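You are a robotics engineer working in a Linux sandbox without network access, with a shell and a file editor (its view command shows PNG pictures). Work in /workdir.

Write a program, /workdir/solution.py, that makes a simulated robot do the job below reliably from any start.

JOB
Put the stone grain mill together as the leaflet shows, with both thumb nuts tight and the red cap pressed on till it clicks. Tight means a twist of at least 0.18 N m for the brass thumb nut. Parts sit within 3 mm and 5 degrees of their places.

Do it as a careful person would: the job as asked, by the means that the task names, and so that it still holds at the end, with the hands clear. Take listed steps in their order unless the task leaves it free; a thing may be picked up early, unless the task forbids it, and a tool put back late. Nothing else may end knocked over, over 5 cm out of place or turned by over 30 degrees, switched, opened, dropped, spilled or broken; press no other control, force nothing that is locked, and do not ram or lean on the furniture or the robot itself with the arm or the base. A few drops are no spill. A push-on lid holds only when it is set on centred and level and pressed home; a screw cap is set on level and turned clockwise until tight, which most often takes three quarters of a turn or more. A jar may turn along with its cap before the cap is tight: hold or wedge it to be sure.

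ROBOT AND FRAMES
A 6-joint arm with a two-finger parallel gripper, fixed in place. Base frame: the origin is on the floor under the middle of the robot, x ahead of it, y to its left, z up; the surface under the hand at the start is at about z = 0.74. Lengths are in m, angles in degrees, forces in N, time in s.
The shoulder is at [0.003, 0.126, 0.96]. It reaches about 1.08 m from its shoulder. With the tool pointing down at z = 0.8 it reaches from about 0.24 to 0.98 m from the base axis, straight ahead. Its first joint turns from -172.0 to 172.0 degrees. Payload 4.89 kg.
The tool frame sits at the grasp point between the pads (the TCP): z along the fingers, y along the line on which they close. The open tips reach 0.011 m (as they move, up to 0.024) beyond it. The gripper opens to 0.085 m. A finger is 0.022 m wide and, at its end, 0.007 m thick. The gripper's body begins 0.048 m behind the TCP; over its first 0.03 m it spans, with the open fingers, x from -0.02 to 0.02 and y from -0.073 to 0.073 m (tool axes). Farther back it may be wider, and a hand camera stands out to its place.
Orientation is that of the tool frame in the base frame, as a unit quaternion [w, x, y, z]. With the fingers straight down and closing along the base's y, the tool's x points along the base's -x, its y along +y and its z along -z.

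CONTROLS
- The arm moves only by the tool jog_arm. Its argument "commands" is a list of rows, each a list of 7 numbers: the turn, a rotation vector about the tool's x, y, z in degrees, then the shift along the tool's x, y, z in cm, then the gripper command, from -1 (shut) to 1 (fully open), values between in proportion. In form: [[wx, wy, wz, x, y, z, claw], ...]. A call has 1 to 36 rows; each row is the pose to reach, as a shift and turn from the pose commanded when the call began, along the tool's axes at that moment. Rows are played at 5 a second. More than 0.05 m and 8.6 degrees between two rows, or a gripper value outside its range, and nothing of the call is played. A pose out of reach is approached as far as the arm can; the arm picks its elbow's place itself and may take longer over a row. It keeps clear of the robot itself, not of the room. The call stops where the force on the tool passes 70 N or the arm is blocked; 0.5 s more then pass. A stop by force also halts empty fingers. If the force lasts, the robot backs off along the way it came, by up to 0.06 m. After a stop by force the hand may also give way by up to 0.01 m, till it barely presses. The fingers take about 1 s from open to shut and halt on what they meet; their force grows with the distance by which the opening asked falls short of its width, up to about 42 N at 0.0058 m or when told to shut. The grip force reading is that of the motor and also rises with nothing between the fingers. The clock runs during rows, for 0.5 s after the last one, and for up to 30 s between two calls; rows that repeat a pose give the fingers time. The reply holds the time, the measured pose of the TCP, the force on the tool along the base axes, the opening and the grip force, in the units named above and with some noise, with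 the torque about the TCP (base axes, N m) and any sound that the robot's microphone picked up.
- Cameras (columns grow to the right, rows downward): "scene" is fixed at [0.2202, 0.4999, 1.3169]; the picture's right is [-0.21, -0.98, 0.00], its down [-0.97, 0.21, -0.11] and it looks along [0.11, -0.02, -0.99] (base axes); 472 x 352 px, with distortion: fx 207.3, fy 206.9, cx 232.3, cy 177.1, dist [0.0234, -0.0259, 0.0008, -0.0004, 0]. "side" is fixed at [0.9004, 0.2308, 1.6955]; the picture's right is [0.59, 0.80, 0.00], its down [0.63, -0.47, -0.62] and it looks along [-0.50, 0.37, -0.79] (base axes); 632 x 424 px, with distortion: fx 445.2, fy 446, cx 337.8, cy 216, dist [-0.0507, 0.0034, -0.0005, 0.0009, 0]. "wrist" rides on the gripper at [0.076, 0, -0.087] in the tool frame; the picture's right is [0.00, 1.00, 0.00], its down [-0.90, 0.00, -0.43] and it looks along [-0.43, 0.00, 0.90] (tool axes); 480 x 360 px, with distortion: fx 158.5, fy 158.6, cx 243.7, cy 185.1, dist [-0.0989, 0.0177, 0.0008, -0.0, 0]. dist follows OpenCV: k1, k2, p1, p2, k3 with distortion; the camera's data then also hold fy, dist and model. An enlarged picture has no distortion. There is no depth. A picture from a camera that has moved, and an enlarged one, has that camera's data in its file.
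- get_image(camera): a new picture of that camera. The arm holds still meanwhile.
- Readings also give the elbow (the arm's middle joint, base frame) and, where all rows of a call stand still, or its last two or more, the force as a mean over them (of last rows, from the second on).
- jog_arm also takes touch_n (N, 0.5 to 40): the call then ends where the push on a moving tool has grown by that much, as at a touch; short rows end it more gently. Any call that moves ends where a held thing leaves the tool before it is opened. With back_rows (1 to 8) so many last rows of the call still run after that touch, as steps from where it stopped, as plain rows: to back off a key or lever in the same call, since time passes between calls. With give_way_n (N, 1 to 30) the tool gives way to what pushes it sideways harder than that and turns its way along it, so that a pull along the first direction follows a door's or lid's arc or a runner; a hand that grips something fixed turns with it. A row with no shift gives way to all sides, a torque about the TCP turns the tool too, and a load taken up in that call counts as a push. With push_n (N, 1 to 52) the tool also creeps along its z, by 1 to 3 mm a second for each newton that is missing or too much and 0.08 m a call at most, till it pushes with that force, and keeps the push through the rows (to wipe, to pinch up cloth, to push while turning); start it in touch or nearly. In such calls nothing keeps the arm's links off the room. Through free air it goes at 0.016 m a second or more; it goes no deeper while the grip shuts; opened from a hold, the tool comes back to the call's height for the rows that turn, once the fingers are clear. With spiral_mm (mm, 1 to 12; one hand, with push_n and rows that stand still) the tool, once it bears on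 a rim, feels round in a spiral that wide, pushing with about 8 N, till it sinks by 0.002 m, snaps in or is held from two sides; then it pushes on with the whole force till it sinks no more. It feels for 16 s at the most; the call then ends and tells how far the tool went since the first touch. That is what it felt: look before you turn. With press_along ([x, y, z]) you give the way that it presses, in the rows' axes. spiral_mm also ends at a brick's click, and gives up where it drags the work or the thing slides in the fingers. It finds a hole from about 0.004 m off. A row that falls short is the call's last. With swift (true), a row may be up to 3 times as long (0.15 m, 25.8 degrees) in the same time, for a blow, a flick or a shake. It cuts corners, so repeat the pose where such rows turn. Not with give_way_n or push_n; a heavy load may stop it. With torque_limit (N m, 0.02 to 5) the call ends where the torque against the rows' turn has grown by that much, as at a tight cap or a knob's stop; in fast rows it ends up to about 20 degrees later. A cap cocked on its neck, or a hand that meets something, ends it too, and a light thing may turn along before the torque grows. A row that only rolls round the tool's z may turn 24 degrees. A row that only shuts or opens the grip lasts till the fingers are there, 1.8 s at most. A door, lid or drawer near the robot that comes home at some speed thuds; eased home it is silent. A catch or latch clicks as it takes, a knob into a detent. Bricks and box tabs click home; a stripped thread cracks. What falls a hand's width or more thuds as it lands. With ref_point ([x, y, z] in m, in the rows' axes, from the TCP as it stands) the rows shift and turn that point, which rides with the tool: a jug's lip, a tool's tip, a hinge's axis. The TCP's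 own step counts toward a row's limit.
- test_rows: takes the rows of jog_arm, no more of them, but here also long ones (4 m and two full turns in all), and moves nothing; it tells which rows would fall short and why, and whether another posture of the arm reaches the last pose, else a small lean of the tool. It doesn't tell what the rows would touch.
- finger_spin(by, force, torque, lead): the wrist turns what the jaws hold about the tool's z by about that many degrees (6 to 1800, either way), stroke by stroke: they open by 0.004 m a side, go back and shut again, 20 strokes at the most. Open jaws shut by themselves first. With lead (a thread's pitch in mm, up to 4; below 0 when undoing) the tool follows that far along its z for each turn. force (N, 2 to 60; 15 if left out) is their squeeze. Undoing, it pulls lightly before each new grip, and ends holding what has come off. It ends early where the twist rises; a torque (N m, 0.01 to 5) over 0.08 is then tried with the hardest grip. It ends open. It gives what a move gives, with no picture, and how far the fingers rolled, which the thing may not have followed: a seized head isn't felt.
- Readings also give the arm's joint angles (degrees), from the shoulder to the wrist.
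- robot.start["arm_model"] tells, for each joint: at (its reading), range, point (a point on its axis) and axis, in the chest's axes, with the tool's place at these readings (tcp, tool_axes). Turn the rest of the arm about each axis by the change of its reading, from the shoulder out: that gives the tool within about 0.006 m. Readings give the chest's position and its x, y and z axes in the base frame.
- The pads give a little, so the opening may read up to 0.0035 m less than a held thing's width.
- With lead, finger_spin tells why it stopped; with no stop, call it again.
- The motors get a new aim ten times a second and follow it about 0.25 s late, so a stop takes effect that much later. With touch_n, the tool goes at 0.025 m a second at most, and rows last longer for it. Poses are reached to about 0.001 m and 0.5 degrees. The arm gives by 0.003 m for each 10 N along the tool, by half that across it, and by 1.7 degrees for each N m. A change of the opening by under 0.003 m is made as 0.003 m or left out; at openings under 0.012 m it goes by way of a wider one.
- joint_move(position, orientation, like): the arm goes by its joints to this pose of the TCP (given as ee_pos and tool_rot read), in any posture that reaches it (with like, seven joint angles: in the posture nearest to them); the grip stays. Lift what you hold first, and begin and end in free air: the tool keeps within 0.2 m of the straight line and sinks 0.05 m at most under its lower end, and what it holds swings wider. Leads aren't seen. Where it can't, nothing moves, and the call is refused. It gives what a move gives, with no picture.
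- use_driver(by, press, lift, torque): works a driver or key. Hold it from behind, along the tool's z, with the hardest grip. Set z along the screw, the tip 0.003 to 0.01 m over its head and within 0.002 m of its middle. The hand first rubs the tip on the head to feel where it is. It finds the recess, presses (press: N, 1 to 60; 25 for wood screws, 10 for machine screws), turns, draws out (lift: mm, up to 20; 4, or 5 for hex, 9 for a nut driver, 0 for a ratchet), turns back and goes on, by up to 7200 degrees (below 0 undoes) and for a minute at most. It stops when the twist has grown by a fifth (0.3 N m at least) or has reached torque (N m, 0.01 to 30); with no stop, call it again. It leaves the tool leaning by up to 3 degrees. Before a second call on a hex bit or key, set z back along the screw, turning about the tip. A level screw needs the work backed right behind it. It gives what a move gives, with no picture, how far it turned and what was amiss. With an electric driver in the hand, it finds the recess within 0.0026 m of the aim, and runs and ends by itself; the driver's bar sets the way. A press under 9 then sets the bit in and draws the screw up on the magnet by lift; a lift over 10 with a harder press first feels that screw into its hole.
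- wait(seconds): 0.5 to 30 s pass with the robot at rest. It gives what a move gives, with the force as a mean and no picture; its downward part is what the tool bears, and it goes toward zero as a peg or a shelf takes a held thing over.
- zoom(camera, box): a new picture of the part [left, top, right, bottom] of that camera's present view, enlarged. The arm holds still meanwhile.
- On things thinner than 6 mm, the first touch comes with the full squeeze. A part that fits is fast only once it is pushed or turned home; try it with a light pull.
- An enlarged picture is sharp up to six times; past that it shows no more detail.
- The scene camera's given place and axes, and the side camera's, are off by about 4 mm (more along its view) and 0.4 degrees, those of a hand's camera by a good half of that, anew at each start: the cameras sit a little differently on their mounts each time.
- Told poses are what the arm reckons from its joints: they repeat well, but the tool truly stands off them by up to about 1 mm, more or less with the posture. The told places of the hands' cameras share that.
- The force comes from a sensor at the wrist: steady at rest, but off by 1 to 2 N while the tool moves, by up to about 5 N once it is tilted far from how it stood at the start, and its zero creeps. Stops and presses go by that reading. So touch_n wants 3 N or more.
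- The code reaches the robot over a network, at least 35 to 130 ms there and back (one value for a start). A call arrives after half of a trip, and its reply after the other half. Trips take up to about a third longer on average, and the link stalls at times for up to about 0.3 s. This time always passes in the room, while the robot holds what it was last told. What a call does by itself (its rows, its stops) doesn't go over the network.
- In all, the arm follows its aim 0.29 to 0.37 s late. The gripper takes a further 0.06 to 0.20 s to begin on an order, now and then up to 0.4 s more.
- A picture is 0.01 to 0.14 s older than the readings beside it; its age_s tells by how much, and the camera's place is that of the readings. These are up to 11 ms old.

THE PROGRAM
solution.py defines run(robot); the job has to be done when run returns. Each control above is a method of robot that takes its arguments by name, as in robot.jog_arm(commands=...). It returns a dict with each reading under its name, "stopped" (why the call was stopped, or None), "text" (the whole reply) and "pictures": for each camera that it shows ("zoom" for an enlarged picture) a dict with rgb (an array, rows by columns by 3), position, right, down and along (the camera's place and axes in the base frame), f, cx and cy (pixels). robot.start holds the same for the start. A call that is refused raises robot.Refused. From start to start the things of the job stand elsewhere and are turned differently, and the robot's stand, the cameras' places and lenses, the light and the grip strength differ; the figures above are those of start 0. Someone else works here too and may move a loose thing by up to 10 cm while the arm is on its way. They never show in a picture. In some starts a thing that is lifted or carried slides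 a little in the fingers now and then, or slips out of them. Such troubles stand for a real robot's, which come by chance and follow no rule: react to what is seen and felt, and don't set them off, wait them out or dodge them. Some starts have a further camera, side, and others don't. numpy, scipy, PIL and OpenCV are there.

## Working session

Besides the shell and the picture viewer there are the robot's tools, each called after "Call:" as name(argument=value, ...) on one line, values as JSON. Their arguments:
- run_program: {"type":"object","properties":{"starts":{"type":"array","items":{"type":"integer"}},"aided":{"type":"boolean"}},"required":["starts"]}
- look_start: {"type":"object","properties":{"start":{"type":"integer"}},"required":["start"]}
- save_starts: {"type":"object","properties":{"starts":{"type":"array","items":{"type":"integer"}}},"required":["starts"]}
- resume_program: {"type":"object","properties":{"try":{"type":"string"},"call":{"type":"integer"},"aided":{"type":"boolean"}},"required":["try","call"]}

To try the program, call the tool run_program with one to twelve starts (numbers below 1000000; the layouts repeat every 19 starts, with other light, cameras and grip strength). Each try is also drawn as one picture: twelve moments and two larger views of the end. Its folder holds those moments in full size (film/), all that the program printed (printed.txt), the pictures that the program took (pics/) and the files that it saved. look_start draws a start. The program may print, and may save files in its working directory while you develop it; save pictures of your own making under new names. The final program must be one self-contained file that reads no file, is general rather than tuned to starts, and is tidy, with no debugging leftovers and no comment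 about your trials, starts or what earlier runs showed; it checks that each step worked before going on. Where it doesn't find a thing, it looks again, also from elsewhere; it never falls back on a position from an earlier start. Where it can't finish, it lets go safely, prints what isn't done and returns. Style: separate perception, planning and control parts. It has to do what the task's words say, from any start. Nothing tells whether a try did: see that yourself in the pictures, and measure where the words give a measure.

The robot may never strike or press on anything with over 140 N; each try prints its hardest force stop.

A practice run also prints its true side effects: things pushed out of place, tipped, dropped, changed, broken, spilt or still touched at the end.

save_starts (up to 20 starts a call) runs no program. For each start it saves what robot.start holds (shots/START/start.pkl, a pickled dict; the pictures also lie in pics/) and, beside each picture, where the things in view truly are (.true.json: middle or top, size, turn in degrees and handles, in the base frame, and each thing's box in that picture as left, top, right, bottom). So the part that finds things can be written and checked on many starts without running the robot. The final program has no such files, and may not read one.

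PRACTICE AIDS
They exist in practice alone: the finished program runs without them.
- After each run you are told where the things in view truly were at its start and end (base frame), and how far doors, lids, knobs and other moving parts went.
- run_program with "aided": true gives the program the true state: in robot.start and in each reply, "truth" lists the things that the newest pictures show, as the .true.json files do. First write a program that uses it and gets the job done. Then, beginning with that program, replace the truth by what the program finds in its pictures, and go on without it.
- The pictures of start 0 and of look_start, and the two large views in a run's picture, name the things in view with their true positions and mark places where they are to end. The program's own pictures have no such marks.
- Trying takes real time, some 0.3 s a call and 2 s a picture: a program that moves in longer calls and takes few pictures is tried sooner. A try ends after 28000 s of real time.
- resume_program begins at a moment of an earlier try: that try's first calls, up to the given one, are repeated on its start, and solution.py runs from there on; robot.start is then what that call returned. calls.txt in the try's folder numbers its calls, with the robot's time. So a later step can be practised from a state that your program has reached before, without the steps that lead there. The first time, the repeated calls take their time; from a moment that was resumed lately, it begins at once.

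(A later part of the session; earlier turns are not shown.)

```bash
cd /workdir && cat src/h_arm.py src/i_worker.py src/j_job.py
```

```text
# ======================================================================================
# Control: the arm and its camera
# ======================================================================================

class Setback(Exception):
    """Something didn't work, though it may on another try."""


class Dropped(Setback):
    """The held part has left the fingers."""


class Arm:
    """Follows poses. It keeps the latest readings, the pose last commanded and the opening last asked."""

    # The smallest shift and turn that the arm makes along and about the tool's axes.
    NOTCH, TURN_NOTCH = 0.78 * MM, 0.45 * DEGREE

    def __init__(self, robot):
        self.robot, self.reading = robot, robot.start
        self.aim, self.opening, self.loaded, self.clicked = self.pose, OPEN, False, False
        self.lens = robot.start["pictures"]["wrist"]
        self.mount = inv(self.pose) @ camera_pose(self.lens)

    @property
    def pose(self):
        pose = shift(*self.reading["ee_pos"])
        pose[:3, :3] = Rotation.from_quat(np.roll(self.reading["tool_rot"], -1)).as_matrix()
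        return pose

    @property
    def width(self):
        return self.reading["grip_width"]

    @property
    def force(self):
        return np.array(self.reading.get("mean force", self.reading["ft_force"]))

    def _call(self, control, **arguments):
        try:
            return getattr(self.robot, control)(**arguments)
        except self.robot.Refused as refusal:
            raise Setback(f"the robot refused a call: {refusal}") from refusal

    def _row(self, pose):
        step = step_between(self.aim, pose)
        return [*(step[3:] / DEGREE).tolist(), *(step[:3] * 100).tolist(), float(2 * self.opening / OPEN - 1)]

    def follow(self, poses, rest=2, **guard):
        """Move through the poses and rest there for some rows; False if the move was stopped on the way."""
        for first in range(0, len(poses), 36 - rest):
            rows = poses[first:first + 36 - rest]
            rows += rows[-1:] * (rest if first + len(rows) == len(poses) else 0)
            self.reading = self._call("jog_arm", commands=[self._row(pose) for pose in rows], **guard)
            self.clicked |= "click" in self.reading["text"]
            stop = self.reading["stopped"] or ""
            arrived = not stop and norm((self.pose - rows[-1])[:3, 3]) < 0.02
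            self.aim = rows[-1] if arrived else self.pose
            if self.loaded and ("left the tool" in stop or self.width < 1.5 * MM):
                raise Dropped("the part has slipped out of the fingers")
            if not arrived:
                return False
        return True

    def glide(self, goal, gap=0.03, **options):
        return self.follow(straight(self.aim, goal, gap), **options)

    def slide(self, offset, gap=15 * MM, **options):
        return self.glide(shift(*offset) @ self.aim, gap, **options)

    def trim(self, goal, point):
        """From very near the goal, bring a point that rides with the tool as close to its place as the arm can."""
        for may_turn in (True, False, False):
            turning = np.round(step_between(self.pose, goal)[3:] / self.TURN_NOTCH) * self.TURN_NOTCH * may_turn
            miss = carry(inv(self.pose) @ goal, point) - carry(nudge([0, 0, 0, *turning]), point)
            step = np.r_[np.round(miss / self.NOTCH) * self.NOTCH, turning]
            if not step.any():
                break
            self.follow([self.aim @ nudge(step)])
        self.aim = self.pose

    def set_opening(self, opening):
        if opening != self.opening:
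            self.opening, self.loaded = opening, False
            self.follow([self.aim], rest=4)

    def spin(self, **turning):
        """Turn what is between the fingers, stroke by stroke; why that ended early, if it did."""
        self.reading = self._call("finger_spin", **turning)
        self.aim, self.opening = self.pose, min(self.width, OPEN)
        return self.reading["stopped"]

    def picture(self, point, radius):
        """An enlarged picture from the hand's camera that takes in a ball around the point."""
        x, y, depth = carry(inv(self.pose @ self.mount), point)
        half = max(radius / max(depth, 0.03), 0.19) * np.array([4 / 3, 1])
        corners = np.array([x, y]) / max(depth, 0.03) + [-half, half]
        squares = np.minimum(np.sum(corners ** 2, axis=1, keepdims=True), 4)
        corners *= 1 + self.lens["dist"][0] * squares + self.lens["dist"][1] * squares ** 2
        low, high = corners * self.lens["f"] + [self.lens["cx"], self.lens["cy"]]
        size = np.array(self.lens["rgb"].shape[1::-1])
        span = np.minimum(high - low, size)
        low = np.clip(low, 0, size - span)
        picture = self._call("zoom", camera="wrist", box=np.r_[low, low + span].astype(int).tolist())["pictures"]["zoom"]
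        # The camera's place is reckoned from the TCP's, so that the two agree in every posture.
        return {**picture, "position": self.pose[:3, 3] - camera_pose(picture)[:3, :3] @ inv(self.mount)[:3, 3]}
# ======================================================================================
# Control: looking, picking up and setting down
# ======================================================================================

class Worker:
    """The arm at work in the scene."""

    # Where, in notches of the arm across the way in, a part is tried if it doesn't go in at once.
    PROBES = sorted((probe for probe in grid(range(-2, 3), range(-2, 3)) if norm(probe) < 2.5), key=norm)

    def __init__(self, robot):
        self.arm, self.scene, self.kinematics = Arm(robot), Scene(), Kinematics(robot.start)
        self.planner = Planner(self.kinematics, self.scene, self.arm)
        self.held = self.hold = self.pinch = self.seen = None

    def travel(self, goal):
        rows = self.planner.route(self.arm.pose, goal, self.arm.width, self.held)
        if rows is None:
            raise Setback("no clear way for the arm")
        self.arm.aim = self.arm.pose
        if not self.arm.follow(rows):
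            raise Setback(f"the arm was stopped: {self.arm.reading['stopped']}")

    def look(self, point, radius, at_held=False):
        blockers = [(hand_body(self.arm.width), self.arm.pose)]
        blockers += solids_of([self.held]) if self.held and not at_held else []
        return View(self.arm.picture(point, radius), self.scene.camera, blockers)

    def look_from_above(self, spots, height, radius):
        """Views of (target, way of looking, direction that is down in the picture) spots, as far as they can be had."""
        views = []
        for target, way, down in spots:
            pose = self.planner.viewpoint(target, height, way, down)
            if pose is not None and self.planner.route(self.arm.pose, pose, self.arm.width, self.held):
                self.travel(pose)
                views.append(self.look(target, radius))
        return views

    def look_around(self, target, yaws, height, radius):
        outwards = unit((target - self.kinematics.root) * [1, 1, 0])
        downs = [carry(turn("z", yaw), outwards) for yaw in yaws]
        return self.look_from_above([(target, unit(-UP - 0.35 * np.cos(2.8 * index + 1) * down), down)
                                     for index, down in enumerate(downs)], height, radius)

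    def sweep_board(self, offset=0.0):
        board = self.scene.board.pose
        rows = [([-0.3, -0.1, 0.1, 0.3], -0.05, 0.4, 0.21), ([0.27, 0, -0.27], 0.13, 0.45, 0.28)]
        return [view for places, y, height, radius in rows for view in self.look_from_above(
            [(carry(board, np.array([x + offset, y - offset, 0])), -UP, board[:3, 1]) for x in places], height, radius)]

    def survey(self):
        """Find the board, calibrate the camera on the stand, and find everything else."""
        scene, base, wide = self.scene, self.kinematics.root * [1, 1, 0], []
        outwards = unit((self.arm.pose[:3, 3] - base) * [1, 1, 0])
        self.arm.glide(shift(z=0.06) @ self.arm.pose)
        for yaws in ((35, 0, -35), (-70, -15, 15, 70), (105, -105)):
            if scene.board.missing:
                ways = [carry(turn("z", yaw), outwards) for yaw in yaws]
                wide += self.look_from_above([(base + 0.62 * way + scene.ground * UP, -UP, way) for way in ways], 0.55, 1)
                scene.find_board(wide, base)
        if scene.board.missing:
            raise Setback("the board with the parts isn't found")
        views = self.sweep_board()
        scene.refit_board(views, 5)
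        scene.search(views, [scene.stand])
        if not scene.stand.missing:
            scene.calibrate(self.look_around(scene.stand.middle - 0.02 * UP, (-130, -65, 0, 65, 130), 0.3, 0.115))
        if scene.stand.missing:
            raise Setback("the stand isn't found")
        scene.refit_board(views, 0)
        scene.find_leaflet(views + wide)
        scene.search(views, [scene.holder])
        scene.search(views, scene.missing)

    def find_missing(self):
        """Look for whatever is missing: near its last place, then all over the board, then once more from elsewhere."""
        scene = self.scene
        if scene.stand.missing:
            self.rise(0.28)
        for thing in scene.missing:
            if thing.missing and thing.local is not None:
                last = thing.middle * [1, 1, 0] + scene.ground * UP
                scene.search(self.look_around(last, (-60, 0, 60), 0.38, 0.22), scene.missing, last)
        for offset in (0.04, -0.04):
            if scene.missing:
                scene.search(self.sweep_board(offset), scene.missing)

    def look_closely(self, tool, thing, focus, radius, frame):
        """Views from near a tool pose of a thing round a focus, each taking in the (point, radius) ball of the frame."""
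        views = []
        for pose in self.planner.outlooks(tool, self.arm.width, self.held, thing, focus, radius):
            self.travel(pose)
            views.append(self.look(*frame))
        if not views:
            raise Setback(f"no place is found from which to look at the {thing.model.name}")
        return views

    def check_surroundings(self, point):
        self.scene.review(self.look(point, 1), point)
        if any(thing.local is not None for thing in self.scene.missing):
            raise Setback("things aren't where they were")

    def plan_transfer(self, thing, seat):
        transfer = self.planner.transfer(thing, seat)
        if transfer is None or transfer.blockers:
            raise Setback(f"there is no room to take the {thing.model.name}")
        return transfer

    def grasp(self, thing, seat):
        """Take hold of a thing so that it can go to the seat, after a close look at it and at what stands round it."""
        arm, hover, radius = self.arm, shift(z=self.planner.HOVER), thing.model.body.radius + 15 * MM
        arm.set_opening(OPEN)
        _, hold, tool, _ = self.plan_transfer(thing, seat)
        focus = carry(thing.pose, hold.at[:3, 3])
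        if not self.scene.confirm(thing, self.look_closely(hover @ tool, thing, focus, 2 * radius, (thing.middle, radius))):
            raise Setback(f"the {thing.model.name} isn't where it was")
        _, hold, tool, _ = self.plan_transfer(thing, seat)
        arm.set_opening(hold.wide)
        self.travel(hover @ tool)
        arm.trim(hover @ tool, 0 * UP)
        self.check_surroundings(thing.middle)
        arm.glide(tool, touch_n=3)
        if norm((arm.pose - tool)[:3, 3]) > 2.5 * MM:
            raise Setback(f"the fingers met something on their way to the {thing.model.name}")
        arm.set_opening(0)
        if not max(hold.width - 4.5 * MM, 1.5 * MM) < arm.width < hold.width + 3 * MM:
            arm.set_opening(hold.wide)
            thing.missing = True
            raise Setback(f"the fingers missed the {thing.model.name}")
        self.held, self.hold, self.seen, arm.loaded = thing, hold, None, True
        self.pinch = shift(z=tip_reach(hold.width) - 5 * MM) @ turn("y", np.arcsin(-arm.pose[2, 0]) / DEGREE)
        thing.put(hold.centred(thing, arm.pose), arm)

    def pick(self, thing, seat):
        self.grasp(thing, seat)
        self.measure_held()
        if not self.arm.slide(self.planner.HOVER * UP):
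            raise Setback(f"the {thing.model.name} didn't come up")

    def measure_held(self):
        """See how the held part sits in the fingers, and whether it has slid since the last look."""
        thing = self.held
        view = self.look(thing.middle, thing.model.body.radius + 10 * MM, at_held=True)
        pivot, others = inv(thing.local) @ self.pinch, self.scene.hiding()
        loose = examine(thing.model, thing.pose, [view], [leeway(2, 0.7, 4, 1, 5, 1)], 6 * MM, pivot, others)
        if not loose.edges > 0.4:
            raise Setback(f"the {thing.model.name} isn't seen in the fingers")
        seen = inv(self.arm.pose) @ loose.pose
        if self.seen is not None:
            moved = Sighting(view, thing.model, loose.pose).apart(loose.pose, self.arm.pose @ self.seen)
            print("SLIDE %.2f" % (moved * 1e3), stepf(self.pinch, seen @ inv(self.seen) @ self.pinch))
            if moved > 0.9 * MM:
                thing.local = seen @ inv(self.seen) @ thing.local
        self.seen = seen
        pose, _ = fit(thing.model, thing.pose, [view], leeway(0.7, 0.7, 0.3, 0.4, 0.5, 0.7), 2 * MM, pivot, others)
        thing.put(pose, self.arm)

    def let_go(self, bearer=None):
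        thing, self.held = self.held, None
        thing.put(thing.pose, bearer)
        self.arm.set_opening(self.hold.loose)

    def rise(self, height):
        """Lift the hand a little, and on till it and what it holds are that high above the board."""
        lowest = carry(self.arm.pose, self.planner.probes(self.arm.width, self.held)[0])[:, 2].min()
        for share in (1, 0.6, 0.3):
            goal = shift(z=share * max(self.scene.ground + height - lowest, self.planner.HOVER)) @ self.arm.pose
            if self.planner.reachable([goal])[0]:
                self.arm.aim = self.arm.pose
                self.arm.glide(goal, 15 * MM)
                break

    def tool_for(self, seat):
        """The tool pose that brings the held part, as it now sits, into the seat."""
        reach = self.planner.giving(self.held, self.hold, inv(self.held.local), seat)
        if reach.tool is None or reach.blockers:
            raise Setback(f"the {self.held.model.name} can't be brought to its place")
        return reach.tool

    def feel_down(self, goal):
        """Lower the held part till it bears, trying a little aside where it catches; whether it has got to the goal."""
        arm, caught = self.arm, np.inf
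        across = arm.NOTCH * np.array([np.cross(goal[:3, 1], UP), goal[:3, 1]])
        while True:
            arm.slide((goal[2, 3] - arm.aim[2, 3] - 2.5 * MM) * UP, 2 * MM, touch_n=5)
            short = (arm.pose - goal)[2, 3]
            if short < 1.8 * MM:
                return True
            if short < caught - 2 * MM:
                above, caught, probes = shift(z=2 * MM) @ arm.pose, short, iter(self.PROBES[1:])
            probe = next(probes, None)
            if probe is None:
                return False
            arm.follow([shift(z=2 * MM) @ arm.aim] * 2 + [shift(*probe @ across) @ above])

    def lower(self, seat):
        """Lower the held part into a seat. Where it doesn't go, it is drawn out again."""
        tool = self.tool_for(seat)
        mouth = shift(*seat.way[-1] - 5 * MM * UP) @ tool
        self.travel(mouth)
        self.arm.trim(mouth, self.held.local[:3, 3])
        if not self.feel_down(tool):
            self.arm.slide((mouth - self.arm.aim)[2, 3] * UP, 5 * MM)
            raise Setback(f"the {self.held.model.name} doesn't go down to its place")

    def set_down(self, seat):
        """Put the held part down in a waiting place: on the board, or in a hole of the holder."""
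        holder, spot = self.scene.holder, seat.poses[0][:3, 3]
        mouth = shift(*seat.way[-1]) @ self.tool_for(seat)
        if holder in seat.avoid:
            self.travel(mouth)
            self.check_surroundings(spot)
        else:
            before, focus = holder.pose, carry(holder.pose, carry(inv(holder.pose), spot) * [1, 1, 0] + 20 * MM * UP)
            self.scene.confirm(holder, self.look_closely(mouth, holder, focus, 35 * MM, (focus, 60 * MM)))
            seat = seat._replace(poses=[holder.pose @ inv(before) @ pose for pose in seat.poses])
        self.measure_held()
        self.lower(seat)
        self.let_go()
        self.rise(0)

    def put_away(self):
        """Set the held part down wherever that can be done with the present grip."""
        for seat in self.planner.parkings(self.held):
            reach = self.planner.giving(self.held, self.hold, inv(self.held.local), seat)
            if reach.tool is not None and not reach.blockers:
                return self.set_down(seat)
        raise Setback(f"no place is found to set the {self.held.model.name} down")

    def regroup(self, setback):
        """After a setback, note what has become of the held part and draw back into free air."""
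        thing = self.held
        if thing is self.scene.stand or isinstance(setback, Dropped):
            self.let_go()
            thing.missing = True
        self.rise(0)


# ======================================================================================
# Control: the job
# ======================================================================================

class Assembler(Worker):
    """Fits the parts to the mill."""

    ATTEMPTS = 7
    NUT_PITCH, NUT_TORQUE = 1.25, 0.28

    def __init__(self, robot):
        super().__init__(robot)
        self.placed = {}

    def shift_stand(self):
        """Slide the stand a little if the work on it can't be done where it is."""
        stand = self.scene.stand
        seat = None if self.planner.stand_suits(stand.pose) else self.planner.stand_move()
        if seat:
            self.grasp(stand, seat)
            self.arm.glide(seat.poses[0] @ inv(stand.local), 4 * MM, touch_n=20)
            self.let_go()
            self.rise(0.21)
            if not self.scene.confirm(stand, self.look_around(stand.middle, (-60, 60), 0.3, 0.14), 12 * MM):
                raise Setback("the stand isn't where it was slid to")

    def fetch(self, step):
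        """Pick up a part for the step, first moving what is in its way, or the part itself, to a waiting place."""
        planner = self.planner
        for _ in range(8):
            seat = planner.seat(step)
            things = [thing for thing in self.scene.loose if thing.model is step.model and not thing.missing]
            if not things:
                raise Setback(f"the {step.model.name} isn't found")
            options = [(planner.transfer(thing, seat), thing) for thing in things]
            transfer, thing = min(options, key=lambda option: option[0].cost if option[0] else np.inf)
            if transfer and not transfer.blockers:
                return self.pick(thing, seat)
            thing = transfer.blockers[0] if transfer else thing
            waiting = planner.detour(thing, None if transfer else seat)
            if waiting is None:
                break
            self.pick(thing, waiting)
            self.set_down(waiting)
        raise Setback(f"no way is found to bring the {step.model.name} to its place")

    def line_up(self, step):
        """Look at the mill and at the held part from close by, and give the part's seat as it is then known."""
        scene, seat = self.scene, self.planner.seat(step)
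        guide = next(thing for thing in scene.mill if thing.model is step.guide)
        focus, mouth = carry(scene.stand.pose, step.focus), shift(*seat.way[-1]) @ self.tool_for(seat)
        close = self.look_closely(mouth, guide, focus, step.radius, (focus, step.radius))
        if not scene.confirm_mill([self.look(scene.stand.middle, 0.13)], close, guide):
            raise Setback("the mill isn't where it was")
        if step.model is DRAWER:
            self.check_surroundings(self.held.middle)
        self.measure_held()
        return self.planner.seat(step, guide)

    def enter_drawer(self, step, seat):
        """Bring the flour catcher into its opening, as far as the fingers can go along."""
        arm, drawer, way = self.arm, self.held, self.scene.stand.pose[:3, 1]
        tool = self.tool_for(seat)
        entry = [pose @ inv(drawer.local) for pose in drawer_entry(self.scene.stand.pose @ step.place)]
        self.travel(shift(*seat.way[-1]) @ tool)
        if arm.glide(entry[0], touch_n=5):
            arm.trim(entry[0], carry(drawer.local, DRAWER_CORNER))
            arm.follow([row for pair in zip(entry, entry[1:]) for row in straight(*pair, 2 * MM, 2) + [pair[1]] * 2])
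            arm.glide(tool, 3 * MM, touch_n=3)
        if norm((tool - arm.pose)[:3, 3]) > 20 * MM:
            arm.slide(((entry[0] - arm.aim)[:3, 3] @ way - 4 * MM) * way, 3 * MM)
            raise Setback("the flour catcher doesn't go in")

    def place(self, step):
        """Bring the held part to its place on the mill and leave it there."""
        part, seat = self.held, self.line_up(step)
        if step.model is DRAWER:
            self.enter_drawer(step, seat)
        else:
            self.lower(seat)
        if step.model is CAP:
            self.arm.clicked = False
            self.press()
        self.let_go(self.scene.stand)
        if step.model not in (DRAWER, NUT):
            part.local = step.place @ turn("z", heading(part.local))
        self.placed[step] = part
        self.rise((step.entry + 10) * MM)

    def push_drawer(self, step, drawer):
        """Push the flour catcher home with the shut fingertips."""
        arm, way, home = self.arm, self.scene.stand.pose[:3, 1], self.planner.pushing(step)
        if home is None:
            raise Setback("the knob of the flour catcher can't be reached")
        out = (step.place - drawer.local)[1, 3] + 6 * MM
        arm.set_opening(0)
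        self.travel(shift(*40 * MM * UP - out * way) @ home)
        if arm.slide(-40 * MM * UP, touch_n=4):
            arm.slide((out + 2 * MM) * way, 2 * MM, touch_n=3)
            drawer.local = step.place @ shift(y=min((arm.pose - home)[:3, 3] @ way, 0))
            arm.slide(-6 * MM * way)
        self.rise(0)
        if (step.place - drawer.local)[1, 3] > 2 * MM:
            raise Setback("the flour catcher doesn't go home")

    def tighten(self, step, nut):
        """Spin a nut that sits on its post down till it is tight."""
        arm, hold = self.arm, HOLDS[NUT][0]
        seated, stop = self.planner.over(step, hold, nut), None
        if seated is None:
            raise Setback("the thumb nut can't be reached from above")
        tool = shift(z=(nut.local - step.place)[2, 3]) @ seated
        arm.set_opening(hold.wide)
        self.travel(shift(z=20 * MM) @ tool)
        arm.trim(shift(z=20 * MM) @ tool, 0 * UP)
        arm.glide(tool, touch_n=3)
        for _ in range(6):
            if not stop and (arm.pose - seated)[2, 3] > -2 * MM:
                stop = arm.spin(by=1800, lead=self.NUT_PITCH, torque=self.NUT_TORQUE)
        height = (arm.pose - seated)[2, 3]
        nut.local = step.place @ shift(z=max(height, 0))
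        self.rise(0)
        if "torque asked" not in (stop or "") or height > 3 * MM:
            raise Setback(f"the thumb nut doesn't get tight: {stop}")

    def press(self):
        """Press straight down, harder each time, till there is a click."""
        for force in (10, 10, 10, 8):
            if not self.arm.clicked:
                self.arm.slide(-12 * MM * UP, MM, touch_n=force)
        self.arm.slide(0.3 * MM * (self.arm.force[2] - 2) * UP)

    def press_cap(self, step, cap):
        """If the cap hasn't clicked while it was held, press it on with the shut fingertips."""
        if not self.arm.clicked:
            tool = self.planner.over(step, Hold(0, 0, 15, 0, 0), cap)
            self.arm.set_opening(0)
            self.travel(shift(z=20 * MM) @ tool)
            self.arm.glide(tool, 2 * MM, touch_n=3)
            self.press()
            self.rise(0)
        if not self.arm.clicked:
            raise Setback("the red cap doesn't click")

    def inspect(self, step, part):
        radius = part.model.body.radius + 15 * MM
        views = self.look_closely(self.arm.pose, part, part.middle, 2 * radius, (part.middle, radius))
        find = examine(part.model, part.pose, views, [leeway(1.5, 1.5, 2, 1, 1, 2)], 3 * MM, others=self.scene.hiding(part))

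    def do(self, step):
        """Carry out one step of the leaflet, trying anew after a setback."""
        finish = {DRAWER: self.push_drawer, NUT: self.tighten, CAP: self.press_cap}.get(step.model)
        setback, tried = None, False
        for _ in range(self.ATTEMPTS):
            try:
                self.find_missing()
                if self.held and (tried or self.held.model is not step.model):
                    self.put_away()
                tried = self.held is not None
                if step not in self.placed:
                    if not self.held:
                        if not self.placed:
                            self.shift_stand()
                        self.fetch(step)
                    self.place(step)
                if finish:
                    finish(step, self.placed[step])
                return self.inspect(step, self.placed[step])
            except Setback as error:
                setback = error
                self.regroup(setback)
        raise setback


def run(robot):
    assembler = Assembler(robot)
    assembler.survey()
    for step in STEPS:
        assembler.do(step)
```

```bash
cd /workdir && cat dev/log.py dev/resume.py dev/build.sh dev/tab.py dev/dbg.py dev/lib.py dev/t_fetch.py dev/ed.py dev/scenes.py; ls runs | tail -20
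```

```text
# ---------------------------------------------------------------- dev logging
import pickle, time, traceback, re
np.set_printoptions(precision=2, suppress=True, linewidth=200)
import builtins,sys
LOGF=open('log.txt','w')
def print(*a,**k):
    k.pop('file',None); builtins.print(*a,file=LOGF,flush=True,**k)
    if a and str(a[0]).startswith(('!!!','END','Not done','Traceback')): builtins.print(*a)
W=None; TRUTH={}; NPIC=[0]; OV=[]
TN={'beech mill stand':STAND,'bronze bush':BUSH,'flat-sided bed stone':BED,'steel spindle':SPINDLE,'white spacer ring':RING,'round runner stone':RUNNER,'beech casing':CASING,'copper hopper':HOPPER,'dark bridge bar':BRIDGE,'black crank':CRANK,'flour catcher':DRAWER,'black sleeve':SLEEVE,'brass thumb nut':NUT,'red spindle cap':CAP}
def fmt(P): return f"{P[:3,3]*1e3} yaw {heading(P):.1f} tilt {angle_between(P[:3,2],UP):.1f}"
def stepf(a,b): return step_between(a,b)*[1e3,1e3,1e3,57.3,57.3,57.3]
class Spy:
    def __init__(s,r): s.r=r; s.start=r.start; s.Refused=r.Refused; s.n=0
    def __getattr__(s,k):
        f=getattr(s.r,k)
        def g(**a):
            o=f(**a); s.n+=1
            if k=='zoom': NPIC[0]=s.n; TRUTH['last']=o.get('truth',[])
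            extra={x:y for x,y in a.items() if x!='commands'}
            snd=re.findall(r'[^\n]*(?:sound|click|thud|crack)[^\n]*',o['text'])
            if k not in('zoom',) and (k!='jog_arm' or 'push_n' in a or o.get('stopped') or snd):
                st=o.get('stopped'); st='touch' if st and 'as much as was asked' in st else st
                hp=(inv(W.scene.stand.pose)@shift(*o['ee_pos'])@shift(*W.arm.pose[:3,:3]@W.held.local[:3,3]))[:3,3]*1e3 if W.held else ''
                print(f"    #{s.n} {k[:6]} {list(extra.values())} {st} at{hp} F={np.array(o.get('mean force',o['ft_force']))} T={np.array(o['ft_torque'])} w={o['grip_width']*1e3:.1f} {snd or ''}")
                if k=='finger_spin': print('      tool z',(o['ee_pos'][2]-W.scene.ground)*1e3,[l for l in o['text'].split('\n') if 'roll' in l])
            if k=='jog_arm' and not o.get('stopped'):
                r=a['commands'][-1]; e=stepf(W.arm.aim@nudge(np.r_[np.array(r[3:6])/100,np.array(r[:3])*DEGREE]),shift(*o['ee_pos'])@nudge(np.r_[0,0,0,Rotation.from_quat(np.roll(o['tool_rot'],-1)).as_rotvec()]))
                if np.abs(e).max()>3 and 'push_n' not in a: print('  SHORT',s.n,len(a['commands']),e,o['text'].replace('\n',' | ')[:900])
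            return o
        return g
_examine=examine
QUIET=[0];REV=[0]
def examine(model,pose,views,spreads,*a,**k):
    f=_examine(model,pose,views,spreads,*a,**k)
    if QUIET[0] and REV[0] and f.shown>.4 and f.score<.6: print(f"    review {model.name} e{f.edges:.2f} p{f.paint:.2f} s{f.shown:.2f}")
    if not QUIET[0]:
        print(f"    see {model.name} #{NPIC[0]} e{f.edges:.2f} p{f.paint:.2f} s{f.shown:.2f} d{stepf(pose@shift(*model.body.middle),f.pose@shift(*model.body.middle))}") if model not in LOOKALIKES or a[:1] else 0
        OV.append((NPIC[0],model.name,f.pose,pose,[v.n for v in views]))
    return f
VIEWS={}
def wrap(cls,name,quiet=False,after=None,say=True):
    f=getattr(cls,name)
    def g(self,*a,**k):
        if say: print(f"{name} {[getattr(getattr(x,'model',None),'name','') for x in a if hasattr(x,'model')]} #{W.arm.robot.n} t={W.arm.reading['t']:.0f}")
        QUIET[0]+=quiet; REV[0]=name=='review'
        try: r=f(self,*a,**k)
        except Setback as e:
            if not getattr(e,'said',0): e.said=1; print('!!! SETBACK',e,f'#{W.arm.robot.n}')
            raise
        finally: QUIET[0]-=quiet
        if after: after(self,r,*a)
        return r
    setattr(cls,name,g)
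def a_look(w,v,*a):
    v.n=NPIC[0]; VIEWS[v.n]=(v.told,v.lens,v.rgb.astype('u1'),w.arm.pose,w.arm.width)
def a_survey(w,r): print('  cam',stepf(SAME,w.scene.camera.correction),'stand',fmt(w.scene.stand.pose),'missing',[t.model.name for t in w.scene.missing])
def a_pick(w,r,t,s): print('  held',t.model.name,'w %.1f'%(w.arm.width*1e3),'lean %.0f'%np.degrees(np.arcsin(w.arm.pose[2,0])),'F',w.arm.force)
def a_lower(w,r,st): print('  LOWER',w.held.model.name,'gap %.1f'%((w.held.pose-st.poses[0])[2,3]*1e3),'in stand',fmt(inv(w.scene.stand.pose)@w.held.pose),'F',w.arm.force)
def a_align(a,r,tool,p):
    if W.held: print('  trim err',(carry(a.pose,p)-carry(tool,p))*1e3,stepf(tool,a.pose)[3:])
def a_do(w,r,st):
    if 'truth' in w.arm.robot.start:
        w.look(w.scene.stand.middle,1); T=TRUTH['last']; S=[t for t in T if 'stand' in t['name']]
        for t in T if S else []:
            d=carry(inv(shift(*S[0]['centre'][:2],S[0]['foot_top_z'][0])@turn('z',S[0]['yaw'])),np.array(t['centre']))*1e3
            if TN.get(t['name']) in (st.model,SPINDLE) and norm(d[:2])<100: print('  TRUE',t['name'],d.round(1),'foot',round((t['foot_top_z'][0]-S[0]['foot_top_z'][0])*1e3),'yaw',t['yaw']-S[0]['yaw'],'tilt',t['tilt'],'| stand',S[0]['centre'],S[0]['yaw'])
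def a_review(sc,r,*a):
    if sc.missing: print('  review missing',[t.model.name for t in sc.missing])
_mh=Worker.measure_held
def mh(w):
    l=w.held.local; _mh(w); T=[t for t in TRUTH['last'] if TN.get(t['name']) is w.held.model and norm(t['centre']-w.held.middle)<.03]
    print('    in hand d',stepf(w.pinch,w.held.local@inv(l)@w.pinch),*[f"true-believed {(w.arm.pose@w.pinch)[:3,:3].T@(t['centre']-w.held.middle)*1e3} tilt {t['tilt']}/{angle_between(w.held.pose[:3,2],UP):.1f}" for t in T])
Worker.measure_held=mh
wrap(Worker,'look',after=a_look,say=False); wrap(Worker,'survey',True,a_survey); _fm=Worker.find_missing
def fm(w):
    if w.scene.missing:
        print('find_missing',[t.model.name for t in w.scene.missing]); QUIET[0]+=1; REV[0]=0; _fm(w); QUIET[0]-=1; print('  still missing',[t.model.name for t in w.scene.missing])
Worker.find_missing=fm
wrap(Worker,'pick',after=a_pick); wrap(Worker,'set_down'); wrap(Worker,'put_away'); wrap(Assembler,'inspect'); wrap(Assembler,'place',say=False); wrap(Assembler,'tighten'); wrap(Assembler,'press_cap'); wrap(Assembler,'push_drawer'); wrap(Assembler,'shift_stand'); wrap(Scene,'review',True,a_review,False)
wrap(Worker,'lower',after=a_lower,say=False); wrap(Arm,'trim',after=a_align,say=False); wrap(Assembler,'do',after=a_do)
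_init=Worker.__init__
def init(self,robot):
    global W
    W=self; _init(self,robot)
Worker.__init__=init
STATES={}
def snap(w):
    sc=w.scene; ths=(*sc.fixtures,sc.stand,sc.holder,*sc.parts)
    return dict(things=[(t.local,'stand' if t.bearer is sc.stand else 'arm' if t.bearer else None,t.missing) for t in ths],reading={k:v for k,v in w.arm.reading.items() if k not in('pictures','truth')},aim=w.arm.aim,opening=w.arm.opening,
        placed={STEPS.index(k):sc.parts.index(v) for k,v in w.placed.items()},pinch=w.pinch,seen=w.seen,hold=HOLDS[w.held.model].index(w.hold) if w.held else None,cam=(sc.camera.correction,sc.camera.board_colour))
for nm in ('do','line_up','pick'):
    def mk(f):
        def g(self,*a,**k):
            STATES[self.arm.robot.n]=snap(self); return f(self,*a,**k)
        return g
    setattr(Assembler,nm,mk(getattr(Assembler,nm)))
_run=run
def run(robot):
    t0=time.time()
    try: _run(Spy(robot))
    except Exception: print(traceback.format_exc(limit=-3))
    print('END real %.0f s, cpu %.0f, sim %.0f s, calls %d'%(time.time()-t0,time.process_time(),W.arm.reading['t'],W.arm.robot.n))
    pickle.dump(dict(views={n:(a,b,cv2.imencode('.jpg',c,[1,97])[1],d,e) for n,(a,b,c,d,e) in VIEWS.items()},ov=OV,states={**STATES,'end':snap(W)},start=W.arm.robot.start,cam=(W.scene.camera.correction,W.scene.camera.board_colour)),open('dbg.pkl','wb'))
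#!/usr/bin/env python3
# usage: resume.py RUN N [experiment.py]  -> solution.py that carries on from the state logged at call N
import sys,pickle,base64,glob,subprocess
run,n=sys.argv[1],int(sys.argv[2])
D=pickle.load(open(glob.glob(f'/workdir/runs/{run}*/dbg.pkl')[0],'rb'))
print(sorted(k for k in D['states'] if k!='end') if n not in D['states'] else 'ok')
import numpy as np
st={k:v for k,v in D['start'].items() if k not in('pictures','truth')}
w=dict(D['start']['pictures']['wrist']); shape=w.pop('rgb').shape
blob=base64.b64encode(pickle.dumps((st,w,shape,D['states'][n],n)))
open('/tmp/res.py','w').write(f'''
import base64
ST,WR,SHAPE,S0,N0=pickle.loads(base64.b64decode({blob!r}))
def experiment(w):
    w.assemble()
def _run(spy):
    now=spy.start; spy.start={{**ST,'pictures':{{'wrist':{{**WR,'rgb':np.zeros(SHAPE,'u1')}}}}}}; spy.n=N0
    if 'truth' in now: spy.start['truth']=now['truth']
    w=Assembler(spy);S=S0;sc=w.scene
    w.arm.reading,w.arm.aim,w.arm.opening=S['reading'],S['aim'],S['opening'];sc.camera.correction,sc.camera.board_colour=S['cam']
    w.pinch=S.get('pinch');w.seen=S.get('seen')
    for t,(l,b,m) in zip((*sc.fixtures,sc.stand,sc.holder,*sc.parts),S['things']):
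        t.local,t.bearer,t.missing=l,{{'stand':sc.stand,'arm':w.arm,None:None}}[b],m
        if b=='arm': w.held,w.hold=t,HOLDS[t.model][S['hold']]
    w.placed={{STEPS[k]:sc.parts[v] for k,v in S.get('placed',{{}}).items()}};w.arm.loaded=w.held is not None
    experiment(w)
''')
subprocess.run(['dev/build.sh','dev/log.py','/tmp/res.py',*sys.argv[3:]],cwd='/workdir')
#!/bin/bash
# usage: build.sh [extra dev files...]
cd /workdir; cat src/*.py "$@" > solution.py; python3 -c "import ast;ast.parse(open('solution.py').read())"; wc -l solution.py
import sys,re,glob,collections
T=collections.defaultdict(list)
for f in sorted(g for a in sys.argv[1:] for g in glob.glob(f'/workdir/runs/{a}*/log.txt')):
    L=open(f).read().split('\n');tb='';n=0;e=''
    for l in L:
        if 'in hand' in l: tb=l.split('believed')[-1] if 'believed' in l else '';n=0
        if 'touch at[' in l:n+=1
        m=re.match(r'  LOWER (.*) gap (\S+)',l)
        if m: T[m[1]].append(f"{f.split('start')[1].split('/')[0]}: n{n} g{m[2]}"+re.sub(r' +',' ',tb))
for k,v in T.items(): print(k,' | '.join(v))
exec(open('/workdir/dev/lib.py').read())
MODELS={m.name:m for m in list(globals().values()) if isinstance(m,Model)}
def loadrun(r):
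    D=pickle.load(open((glob.glob(f'/workdir/runs/{r}/dbg.pkl') or glob.glob(f'/workdir/runs/{r}*/dbg.pkl'))[0],'rb'));cam=Camera();cam.correction,cam.board_colour=D['cam'];V={}
    for n,(told,lens,jpg,T,w) in D['views'].items():
        V[n]=View(dict(position=told[:3,3],right=told[:3,0],down=told[:3,1],along=told[:3,2],f=lens[0,0],fy=lens[1,1],cx=lens[0,2],cy=lens[1,2],rgb=cv2.imdecode(jpg,1)),cam,[(hand_body(w),T)]);V[n].tool=T
    return D,V
def restore(D,n):
    class R: start=D['start']
    w=Assembler(R);S=D['states'][n];sc=w.scene
    w.arm.reading,w.arm.aim,w.arm.opening=S['reading'],S['aim'],S['opening'];sc.camera.correction,sc.camera.board_colour=S['cam']
    w.pinch=S.get('pinch');w.seen=S.get('seen')
    for t,(l,b,m) in zip((*sc.fixtures,sc.stand,sc.holder,*sc.parts),S['things']):
        t.local,t.bearer,t.missing=l,{'stand':sc.stand,'arm':w.arm,None:None}[b],m
        if b=='arm': w.held,w.hold=t,HOLDS[t.model][S['hold']]
    w.placed={STEPS[k]:sc.parts[v] for k,v in S.get('placed',{}).items()};w.arm.loaded=w.held is not None
    return w
def lean_of(tool): return np.degrees(np.arcsin(np.clip(tool[2,0],-1,1)))
if __name__=='__main__' and len(sys.argv)>2 and 'dbg' in sys.argv[0]:
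    D,V=loadrun(sys.argv[1]);ns=[n for a in sys.argv[2:] for n in (range(int(a.split('-')[0]),int(a.split('-')[-1])+1)) if n in V]
    ims=[overlay(V[n],list({name:(MODELS[name],P) for _,name,P,P0,vs in D['ov'] if n in vs}.values())) for n in ns]
    c=3 if len(ns)<=9 else 4
    sheet(ims,'/workdir/m1.png',cols=min(c,len(ns)),size=(1800//c,1350//c),labels=ns)
import pickle,sys,glob,time
sys.path.insert(0,'/workdir/dev');from sheet import *
for f in sorted(glob.glob('/workdir/src/*.py')): exec(compile(open(f).read(),f,'exec'))
np.set_printoptions(precision=2,suppress=True,linewidth=200)
def overlay(view,items,k=2,crop=None):
    im=cv2.resize(view.rgb.astype('u1'),None,fx=k,fy=k,interpolation=cv2.INTER_CUBIC);A=[]
    for model,pose in items:
        s=Sighting(view,model,pose)
        if not len(s): continue
        px=s.expected(pose)[0];A.append(px)
        for p in px: cv2.circle(im,(int((p[0]+.5)*k*16-8),int((p[1]+.5)*k*16-8)),12,(0,255,255),-1,cv2.LINE_AA,4)
    if crop and A:
        A=np.vstack(A);lo=np.maximum((A.min(0)-crop)*k,0).astype(int);hi=((A.max(0)+crop)*k).astype(int);im=im[lo[1]:hi[1],lo[0]:hi[0]]
    return im
def fmt(P):
    return f"{P[:3,3]*1e3} yaw {heading(P):.2f} tilt {angle_between(P[:3,2],UP):.2f}"
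exec(open('/workdir/dev/scenes.py').read())
def sim(s,only=None):
    sc,pl=scene(s);o=[];t0=time.time()
    for st in STEPS:
        n=st.model.name.split()[0 if st.model in (BED,RUNNER) else -1][:4]
        for _ in range(8):
            seat=pl.seat(st);things=[t for t in sc.loose if t.model is st.model]
            if only and st.model not in only: thing=things[0];break
            tr,thing=min([(pl.transfer(t,seat),t) for t in things],key=lambda o:o[0].cost if o[0] else np.inf)
            if tr and not tr.blockers: o.append(n+' %.1f/%.0f'%(tr.cost,lean_of(tr.tool)));break
            thing=tr.blockers[0] if tr else thing;t1=time.time()
            w=pl.detour(thing,None if tr else seat)
            if w is None: o.append(n+' STUCK(%.0fs)'%(time.time()-t1));thing=things[0];break
            t2=pl.transfer(thing,w);grip=inv(thing.pose)@t2.tool
            g=min([(pl.giving(thing,t2.hold,inv(p)@t2.tool,w).cost,i) for i,p in enumerate([thing.pose])])
            P=pl.giving(thing,t2.hold,grip,w).tool@inv(grip)
            o.append('[park %s hold%d lean %.0f cost %.1f moved %.0f tilt %.0f %.0fs]'%(thing.model.name,HOLDS[thing.model].index(t2.hold),lean_of(t2.tool),t2.cost,norm(P[:2,3]-thing.pose[:2,3])*1e3,angle_between(P[:3,2],UP),time.time()-t1));thing.put(P)
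        thing.put(sc.stand.pose@st.place,sc.stand)
    print(s,'%.0fs'%(time.time()-t0),', '.join(o),flush=True)
if __name__=='__main__':
    for s in map(int,sys.argv[1:]): sim(s,(DRAWER,NUT,CRANK))
def sub(f,a,b):
    f='/workdir/'+f; s=open(f).read(); assert s.count(a)==1,(f,a[:60],s.count(a)); open(f,'w').write(s.replace(a,b))
exec(open('/workdir/dev/surveys.py').read())
def scene(s):
    sc=Scene()
    for t,l in zip((*sc.fixtures,sc.stand,sc.holder,*sc.parts),pickle.load(open(f'dev/scene{s}.pkl','rb'))):
        if l is not None: t.put(l)
    return sc,Planner(Kinematics(st:=pickle.load(open(f'shots/{s}/start.pkl','rb'))),sc,Arm(type('R',(),dict(start=st))))
def lean_of(tool): return np.degrees(np.arcsin(np.clip(tool[2,0],-1,1)))
018_start7
019_start3
019_start7
020_start3
020_start7
021_start3
021_start7
022_start1
022_start14
022_start3
022_start7
023_start38
023_start40
023_start41
023_start42
023_start43
023_start47
023_start48
023_start56
024_start47
```

View /workdir/start0/pics/000_scene.png

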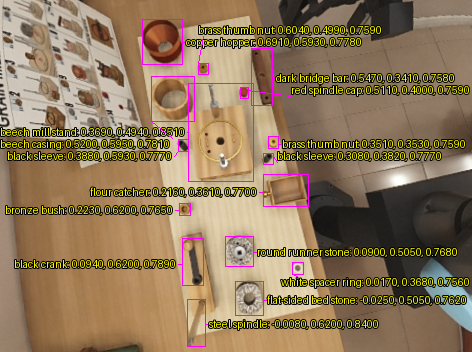

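```bash
cd /workdir && for d in runs/023*; do echo == $d; grep -E '^(!!!|END|Not done|Traceback|Setback)' $d/log.txt | cut -c1-150; done; sed -n '/^do \[.crank/,$p' runs/023_start40/log.txt | cut -c1-220 | head -80
```

```text
== runs/023_start38
!!! SETBACK the thumb nut doesn't go down to its place #483
!!! SETBACK the thumb nut doesn't get tight: the twist at the wrist rose to the torque asked for #552
!!! SETBACK the thumb nut doesn't get tight: the twist at the wrist rose to the torque asked for #559
!!! SETBACK the thumb nut doesn't get tight: the twist at the wrist rose to the torque asked for #568
!!! SETBACK the thumb nut doesn't get tight: the twist at the wrist rose to the torque asked for #577
!!! SETBACK the thumb nut doesn't get tight: the twist at the wrist rose to the torque asked for #586
!!! SETBACK the thumb nut doesn't get tight: the twist at the wrist rose to the torque asked for #593
!!! SETBACK the thumb nut doesn't get tight: the twist at the wrist rose to the torque asked for #599
Traceback (most recent call last):
END real 1438 s, cpu 90, sim 1543 s, calls 600
== runs/023_start40
!!! SETBACK the fingers missed the casing #257
!!! SETBACK no clear way for the arm #277
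!!! SETBACK no clear way for the arm #278
!!! SETBACK the red cap doesn't click #601
!!! SETBACK the red cap doesn't click #610
!!! SETBACK the red cap doesn't click #619
!!! SETBACK the red cap doesn't click #628
!!! SETBACK the red cap doesn't click #637
!!! SETBACK the red cap doesn't click #646
!!! SETBACK the red cap doesn't click #655
Traceback (most recent call last):
END real 1372 s, cpu 112, sim 1570 s, calls 656
== runs/023_start41
!!! SETBACK the thumb nut doesn't get tight: None #414
!!! SETBACK the red cap doesn't click #543
!!! SETBACK the red cap doesn't click #552
!!! SETBACK the red cap doesn't click #561
!!! SETBACK the red cap doesn't click #570
!!! SETBACK the red cap doesn't click #579
!!! SETBACK the red cap doesn't click #588
!!! SETBACK the red cap doesn't click #597
Traceback (most recent call last):
END real 1593 s, cpu 91, sim 1658 s, calls 598
== runs/023_start42
!!! SETBACK the bridge bar doesn't go down to its place #435
!!! SETBACK the thumb nut doesn't get tight: the twist at the wrist rose to the torque asked for #490
!!! SETBACK the thumb nut doesn't get tight: the twist at the wrist rose to the torque asked for #497
!!! SETBACK the thumb nut doesn't get tight: the twist at the wrist rose to the torque asked for #506
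!!! SETBACK the thumb nut doesn't get tight: the twist at the wrist rose to the torque asked for #515
!!! SETBACK the thumb nut doesn't get tight: the twist at the wrist rose to the torque asked for #524
!!! SETBACK the thumb nut doesn't get tight: the twist at the wrist rose to the torque asked for #530
!!! SETBACK the thumb nut doesn't get tight: the twist at the wrist rose to the torque asked for #536
Traceback (most recent call last):
END real 1208 s, cpu 83, sim 1309 s, calls 537
== runs/023_start43
!!! SETBACK the bronze bush isn't where it was #79
!!! SETBACK the bed stone doesn't go down to its place #199
!!! SETBACK the part has slipped out of the fingers #512
!!! SETBACK the thumb nut doesn't get tight: the twist at the wrist rose to the torque asked for #626
!!! SETBACK the thumb nut doesn't get tight: the twist at the wrist rose to the torque asked for #635
!!! SETBACK the thumb nut doesn't get tight: the twist at the wrist rose to the torque asked for #643
!!! SETBACK the thumb nut doesn't get tight: the twist at the wrist rose to the torque asked for #650
!!! SETBACK the thumb nut doesn't get tight: the twist at the wrist rose to the torque asked for #656
!!! SETBACK the thumb nut doesn't get tight: the twist at the wrist rose to the torque asked for #663
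!!! SETBACK the thumb nut doesn't get tight: the twist at the wrist rose to the torque asked for #670
Traceback (most recent call last):
END real 1382 s, cpu 89, sim 1611 s, calls 671
== runs/023_start47
!!! SETBACK the stand isn't where it was slid to #50
!!! SETBACK the stand isn't where it was slid to #123
!!! SETBACK the spindle doesn't go down to its place #301
!!! SETBACK the spindle doesn't go down to its place #354
!!! SETBACK the spindle doesn't go down to its place #406
!!! SETBACK the spindle doesn't go down to its place #458
!!! SETBACK the spindle doesn't go down to its place #510
!!! SETBACK the spindle doesn't go down to its place #561
!!! SETBACK the spindle doesn't go down to its place #613
Traceback (most recent call last):
END real 767 s, cpu 92, sim 1104 s, calls 614
== runs/023_start48
!!! SETBACK the part has slipped out of the fingers #105
!!! SETBACK the part has slipped out of the fingers #158
!!! SETBACK the bed stone isn't found #371
Traceback (most recent call last):
END real 494 s, cpu 79, sim 791 s, calls 371
== runs/023_start56
!!! SETBACK the white ring isn't where it was #168
!!! SETBACK the part has slipped out of the fingers #526
!!! SETBACK the red cap doesn't click #632
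!!! SETBACK the red cap doesn't click #641
!!! SETBACK the red cap doesn't click #650
!!! SETBACK the red cap doesn't click #659
!!! SETBACK the red cap doesn't click #668
!!! SETBACK the red cap doesn't click #677
!!! SETBACK the red cap doesn't click #686
Traceback (most recent call last):
END real 1585 s, cpu 116, sim 1790 s, calls 687
do ['crank'] #525 t=1329
pick ['crank'] #525 t=1329
    see crank #530 e0.72 p0.63 s0.85 d[-0.68 -0.26 -0.44 -0.04  0.21  0.16]
    see crank #539 e0.78 p0.53 s0.62 d[-0.01  0.41  0.22 -0.08  0.03 -0.05]
    in hand d [ 0.39 -0.05 -0.03  0.04 -0.07  0.04] true-believed [-0.5   0.28  0.27] tilt 0/0.2
  held crank w 25.6 lean 35 F [ 0.12  0.21 -1.74]
    see stand #546 e0.64 p0.52 s0.12 d[-0.75  0.15 -0.05 -0.02  0.07 -0.04]
    see spindle #546 e0.68 p0.66 s0.33 d[ 0.44  0.22  0.33  0.21 -0.17  0.78]
    see crank #547 e0.71 p0.54 s0.64 d[ 0.1   0.    0.14  0.07 -0.17 -0.02]
SLIDE 0.07 [-0.03  0.03 -0.1  -0.15  0.07  0.02]
    in hand d [-0.03  0.02 -0.03 -0.12  0.05  0.03] true-believed [0.27 0.1  0.71] tilt 0/0.3
  trim err [-0.51  0.19 -0.39] [ 0.08  0.08 -0.  ]
  LOWER crank gap 0.4 in stand [  0.38   0.31 184.38] yaw -0.5 tilt 0.7 F [ 0.63 -1.42  3.05]
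inspect ['crank', 'crank'] #554 t=1387
    see crank #558 e0.69 p0.64 s0.82 d[ 1.34 -0.69 -0.83  0.61  1.46  0.05]
  TRUE steel spindle [  0.   0. 138.] foot 54 yaw -1.0 tilt 0 | stand [0.33, 0.57, 0.851] 0.0
  TRUE black crank [ 46.  -1. 217.] foot 181 yaw -1.0 tilt 2 | stand [0.33, 0.57, 0.851] 0.0
do ['red cap'] #559 t=1392
pick ['red cap'] #559 t=1392
    see red cap #564 e0.63 p0.66 s0.94 d[ 0.35  0.16  0.11 -0.51 -0.09  0.56]
    see red cap #573 e0.64 p0.45 s0.94 d[-0.09 -0.68 -1.11 -0.1   0.   -0.01]
    in hand d [ 0.04 -0.07  0.06  0.05 -0.08  0.  ] true-believed [ 0.1  -0.5   0.46] tilt 0/0.8
  held red cap w 23.9 lean -1 F [-0.25  0.09 -0.31]
    see stand #579 e0.64 p0.72 s0.34 d[ 0.67 -0.1  -0.27 -0.03 -0.01 -0.02]
    see spindle #579 e0.71 p0.33 s0.28 d[-0.   -0.01  0.66 -0.34  0.15 -0.33]
    see red cap #580 e0.69 p0.42 s0.94 d[-0.01 -0.63 -0.84 -0.3   0.05  0.01]
SLIDE 0.04 [ 0.1   0.01 -0.2   0.09 -0.28 -0.01]
    in hand d [-0.03  0.02  0.03 -0.04 -0.11  0.  ] true-believed [ 0.05 -0.14  0.93] tilt 1/0.2
  trim err [ 0.01 -0.34 -0.19] [-0.02  0.03  0.08]
  LOWER red cap gap -2.4 in stand [  0.67  -0.13 214.61] yaw -0.9 tilt 0.1 F [ 0.09 -0.66  2.28]
    #586 jog_ar [10] touch at[  0.67   0.07 213.41] F=[ 0.1 -0.2  1.3] T=[ 0.1  -0.03  0.02] w=23.9 
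    #587 jog_ar [10] touch at[  0.79   0.25 213.41] F=[ 0.  -0.3  0.9] T=[ 0.12 -0.01  0.03] w=23.9 
    #588 jog_ar [10] touch at[  0.89   0.45 213.41] F=[ 0.2 -0.4  0.8] T=[0.14 0.02 0.02] w=23.9 
    #589 jog_ar [8] touch at[  0.99   0.15 213.41] F=[-0.3 -0.1  0.8] T=[ 0.13 -0.03  0.03] w=23.9 
press_cap ['red cap', 'red cap'] #592 t=1445
    #596 jog_ar [10] touch at F=[ 0.  -0.2  1.2] T=[ 0.07 -0.02  0.02] w=0.0 
    #597 jog_ar [10] touch at F=[-0.1 -0.1  0.9] T=[ 0.06 -0.02  0.03] w=0.0 
    #598 jog_ar [10] touch at F=[ 0.2 -0.1  1. ] T=[0.08 0.01 0.03] w=0.0 
    #599 jog_ar [8] touch at F=[0.2 0.2 1.3] T=[0.03 0.02 0.01] w=0.0 
!!! SETBACK the red cap doesn't click #601
press_cap ['red cap', 'red cap'] #602 t=1464
    #604 jog_ar [3] touch at F=[ 0.11 -0.27  1.02] T=[0.03 0.06 0.02] w=0.0 
    #605 jog_ar [10] touch at F=[ 0.2 -0.4  0.9] T=[0.09 0.03 0.03] w=0.0 
    #606 jog_ar [10] touch at F=[0.4 0.2 0.9] T=[0.04 0.05 0.03] w=0.0 
    #607 jog_ar [10] touch at F=[ 0.5 -0.1  1. ] T=[0.07 0.04 0.04] w=0.0 
    #608 jog_ar [8] touch at F=[ 0.1 -0.3  1.3] T=[0.08 0.   0.03] w=0.0 
!!! SETBACK the red cap doesn't click #610
press_cap ['red cap', 'red cap'] #611 t=1482
    #614 jog_ar [10] touch at F=[ 0.  -0.2  1.2] T=[ 0.08 -0.01  0.02] w=0.0 
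    #615 jog_ar [10] touch at F=[ 0.1 -0.1  0.6] T=[0.07 0.   0.03] w=0.0 
    #616 jog_ar [10] touch at F=[ 0.1 -0.1  0.9] T=[0.06 0.   0.01] w=0.0 
    #617 jog_ar [8] touch at F=[0.1 0.  0.6] T=[ 0.04 -0.02  0.03] w=0.0 
!!! SETBACK the red cap doesn't click #619
press_cap ['red cap', 'red cap'] #620 t=1500
    #622 jog_ar [3] touch at F=[-0.15 -0.59  1.93] T=[0.09 0.03 0.03] w=0.0 
    #623 jog_ar [10] touch at F=[0.4 0.6 1.1] T=[-0.04  0.03  0.02] w=0.0 
    #624 jog_ar [10] touch at F=[-0.1 -0.1  1.2] T=[ 0.05 -0.02  0.03] w=0.0 
    #625 jog_ar [10] touch at F=[ 0.5 -0.1  0.3] T=[0.07 0.06 0.03] w=0.0 
    #626 jog_ar [8] touch at F=[ 0.2 -0.3  0.5] T=[0.09 0.03 0.03] w=0.0 
!!! SETBACK the red cap doesn't click #628
press_cap ['red cap', 'red cap'] #629 t=1517
    #631 jog_ar [3] touch at F=[-0.14 -0.07  1.09] T=[-0.02  0.    0.02] w=0.0 
    #632 jog_ar [10] touch at F=[0.1 0.2 0.4] T=[ 0.02 -0.01  0.02] w=0.0 
    #633 jog_ar [10] touch at F=[0.5 0.2 0.6] T=[0.01 0.05 0.01] w=0.0 
    #634 jog_ar [10] touch at F=[-0.1  0.3  0.9] T=[ 0.   -0.02  0.03] w=0.0 
    #635 jog_ar [8] touch at F=[-0.4  0.   0.8] T=[ 0.05 -0.06  0.02] w=0.0 
!!! SETBACK the red cap doesn't click #637
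press_cap ['red cap', 'red cap'] #638 t=1535
    #640 jog_ar [3] touch at F=[-0.68 -0.63  2.15] T=[ 0.09 -0.02  0.03] w=0.0 
    #641 jog_ar [10] touch at F=[-0.2 -0.6  0.4] T=[ 0.14 -0.04  0.02] w=0.0 
    #642 jog_ar [10] touch at F=[-0.8 -0.4  1.5] T=[ 0.1  -0.1   0.01] w=0.0 
    #643 jog_ar [10] touch at F=[-0.2  0.2  1.1] T=[ 0.03 -0.04  0.02] w=0.0 
    #644 jog_ar [8] touch at F=[-0.4 -0.2  1.2] T=[ 0.06 -0.05  0.02] w=0.0 
!!! SETBACK the red cap doesn't click #646
press_cap ['red cap', 'red cap'] #647 t=1553
    #649 jog_ar [3] touch at F=[-0.7  -0.65  2.27] T=[ 0.09 -0.03  0.02] w=0.0 
    #650 jog_ar [10] touch at F=[ 0.  -0.5  0.8] T=[ 0.11 -0.02  0.03] w=0.0 
    #651 jog_ar [10] touch at F=[-0.2 -0.2  0.6] T=[ 0.08 -0.04  0.01] w=0.0 
    #652 jog_ar [10] touch at F=[-0.4 -0.2  0.8] T=[ 0.07 -0.05  0.02] w=0.0 
    #653 jog_ar [8] touch at F=[-0.3 -0.3  0.6] T=[ 0.08 -0.06  0.02] w=0.0 
```

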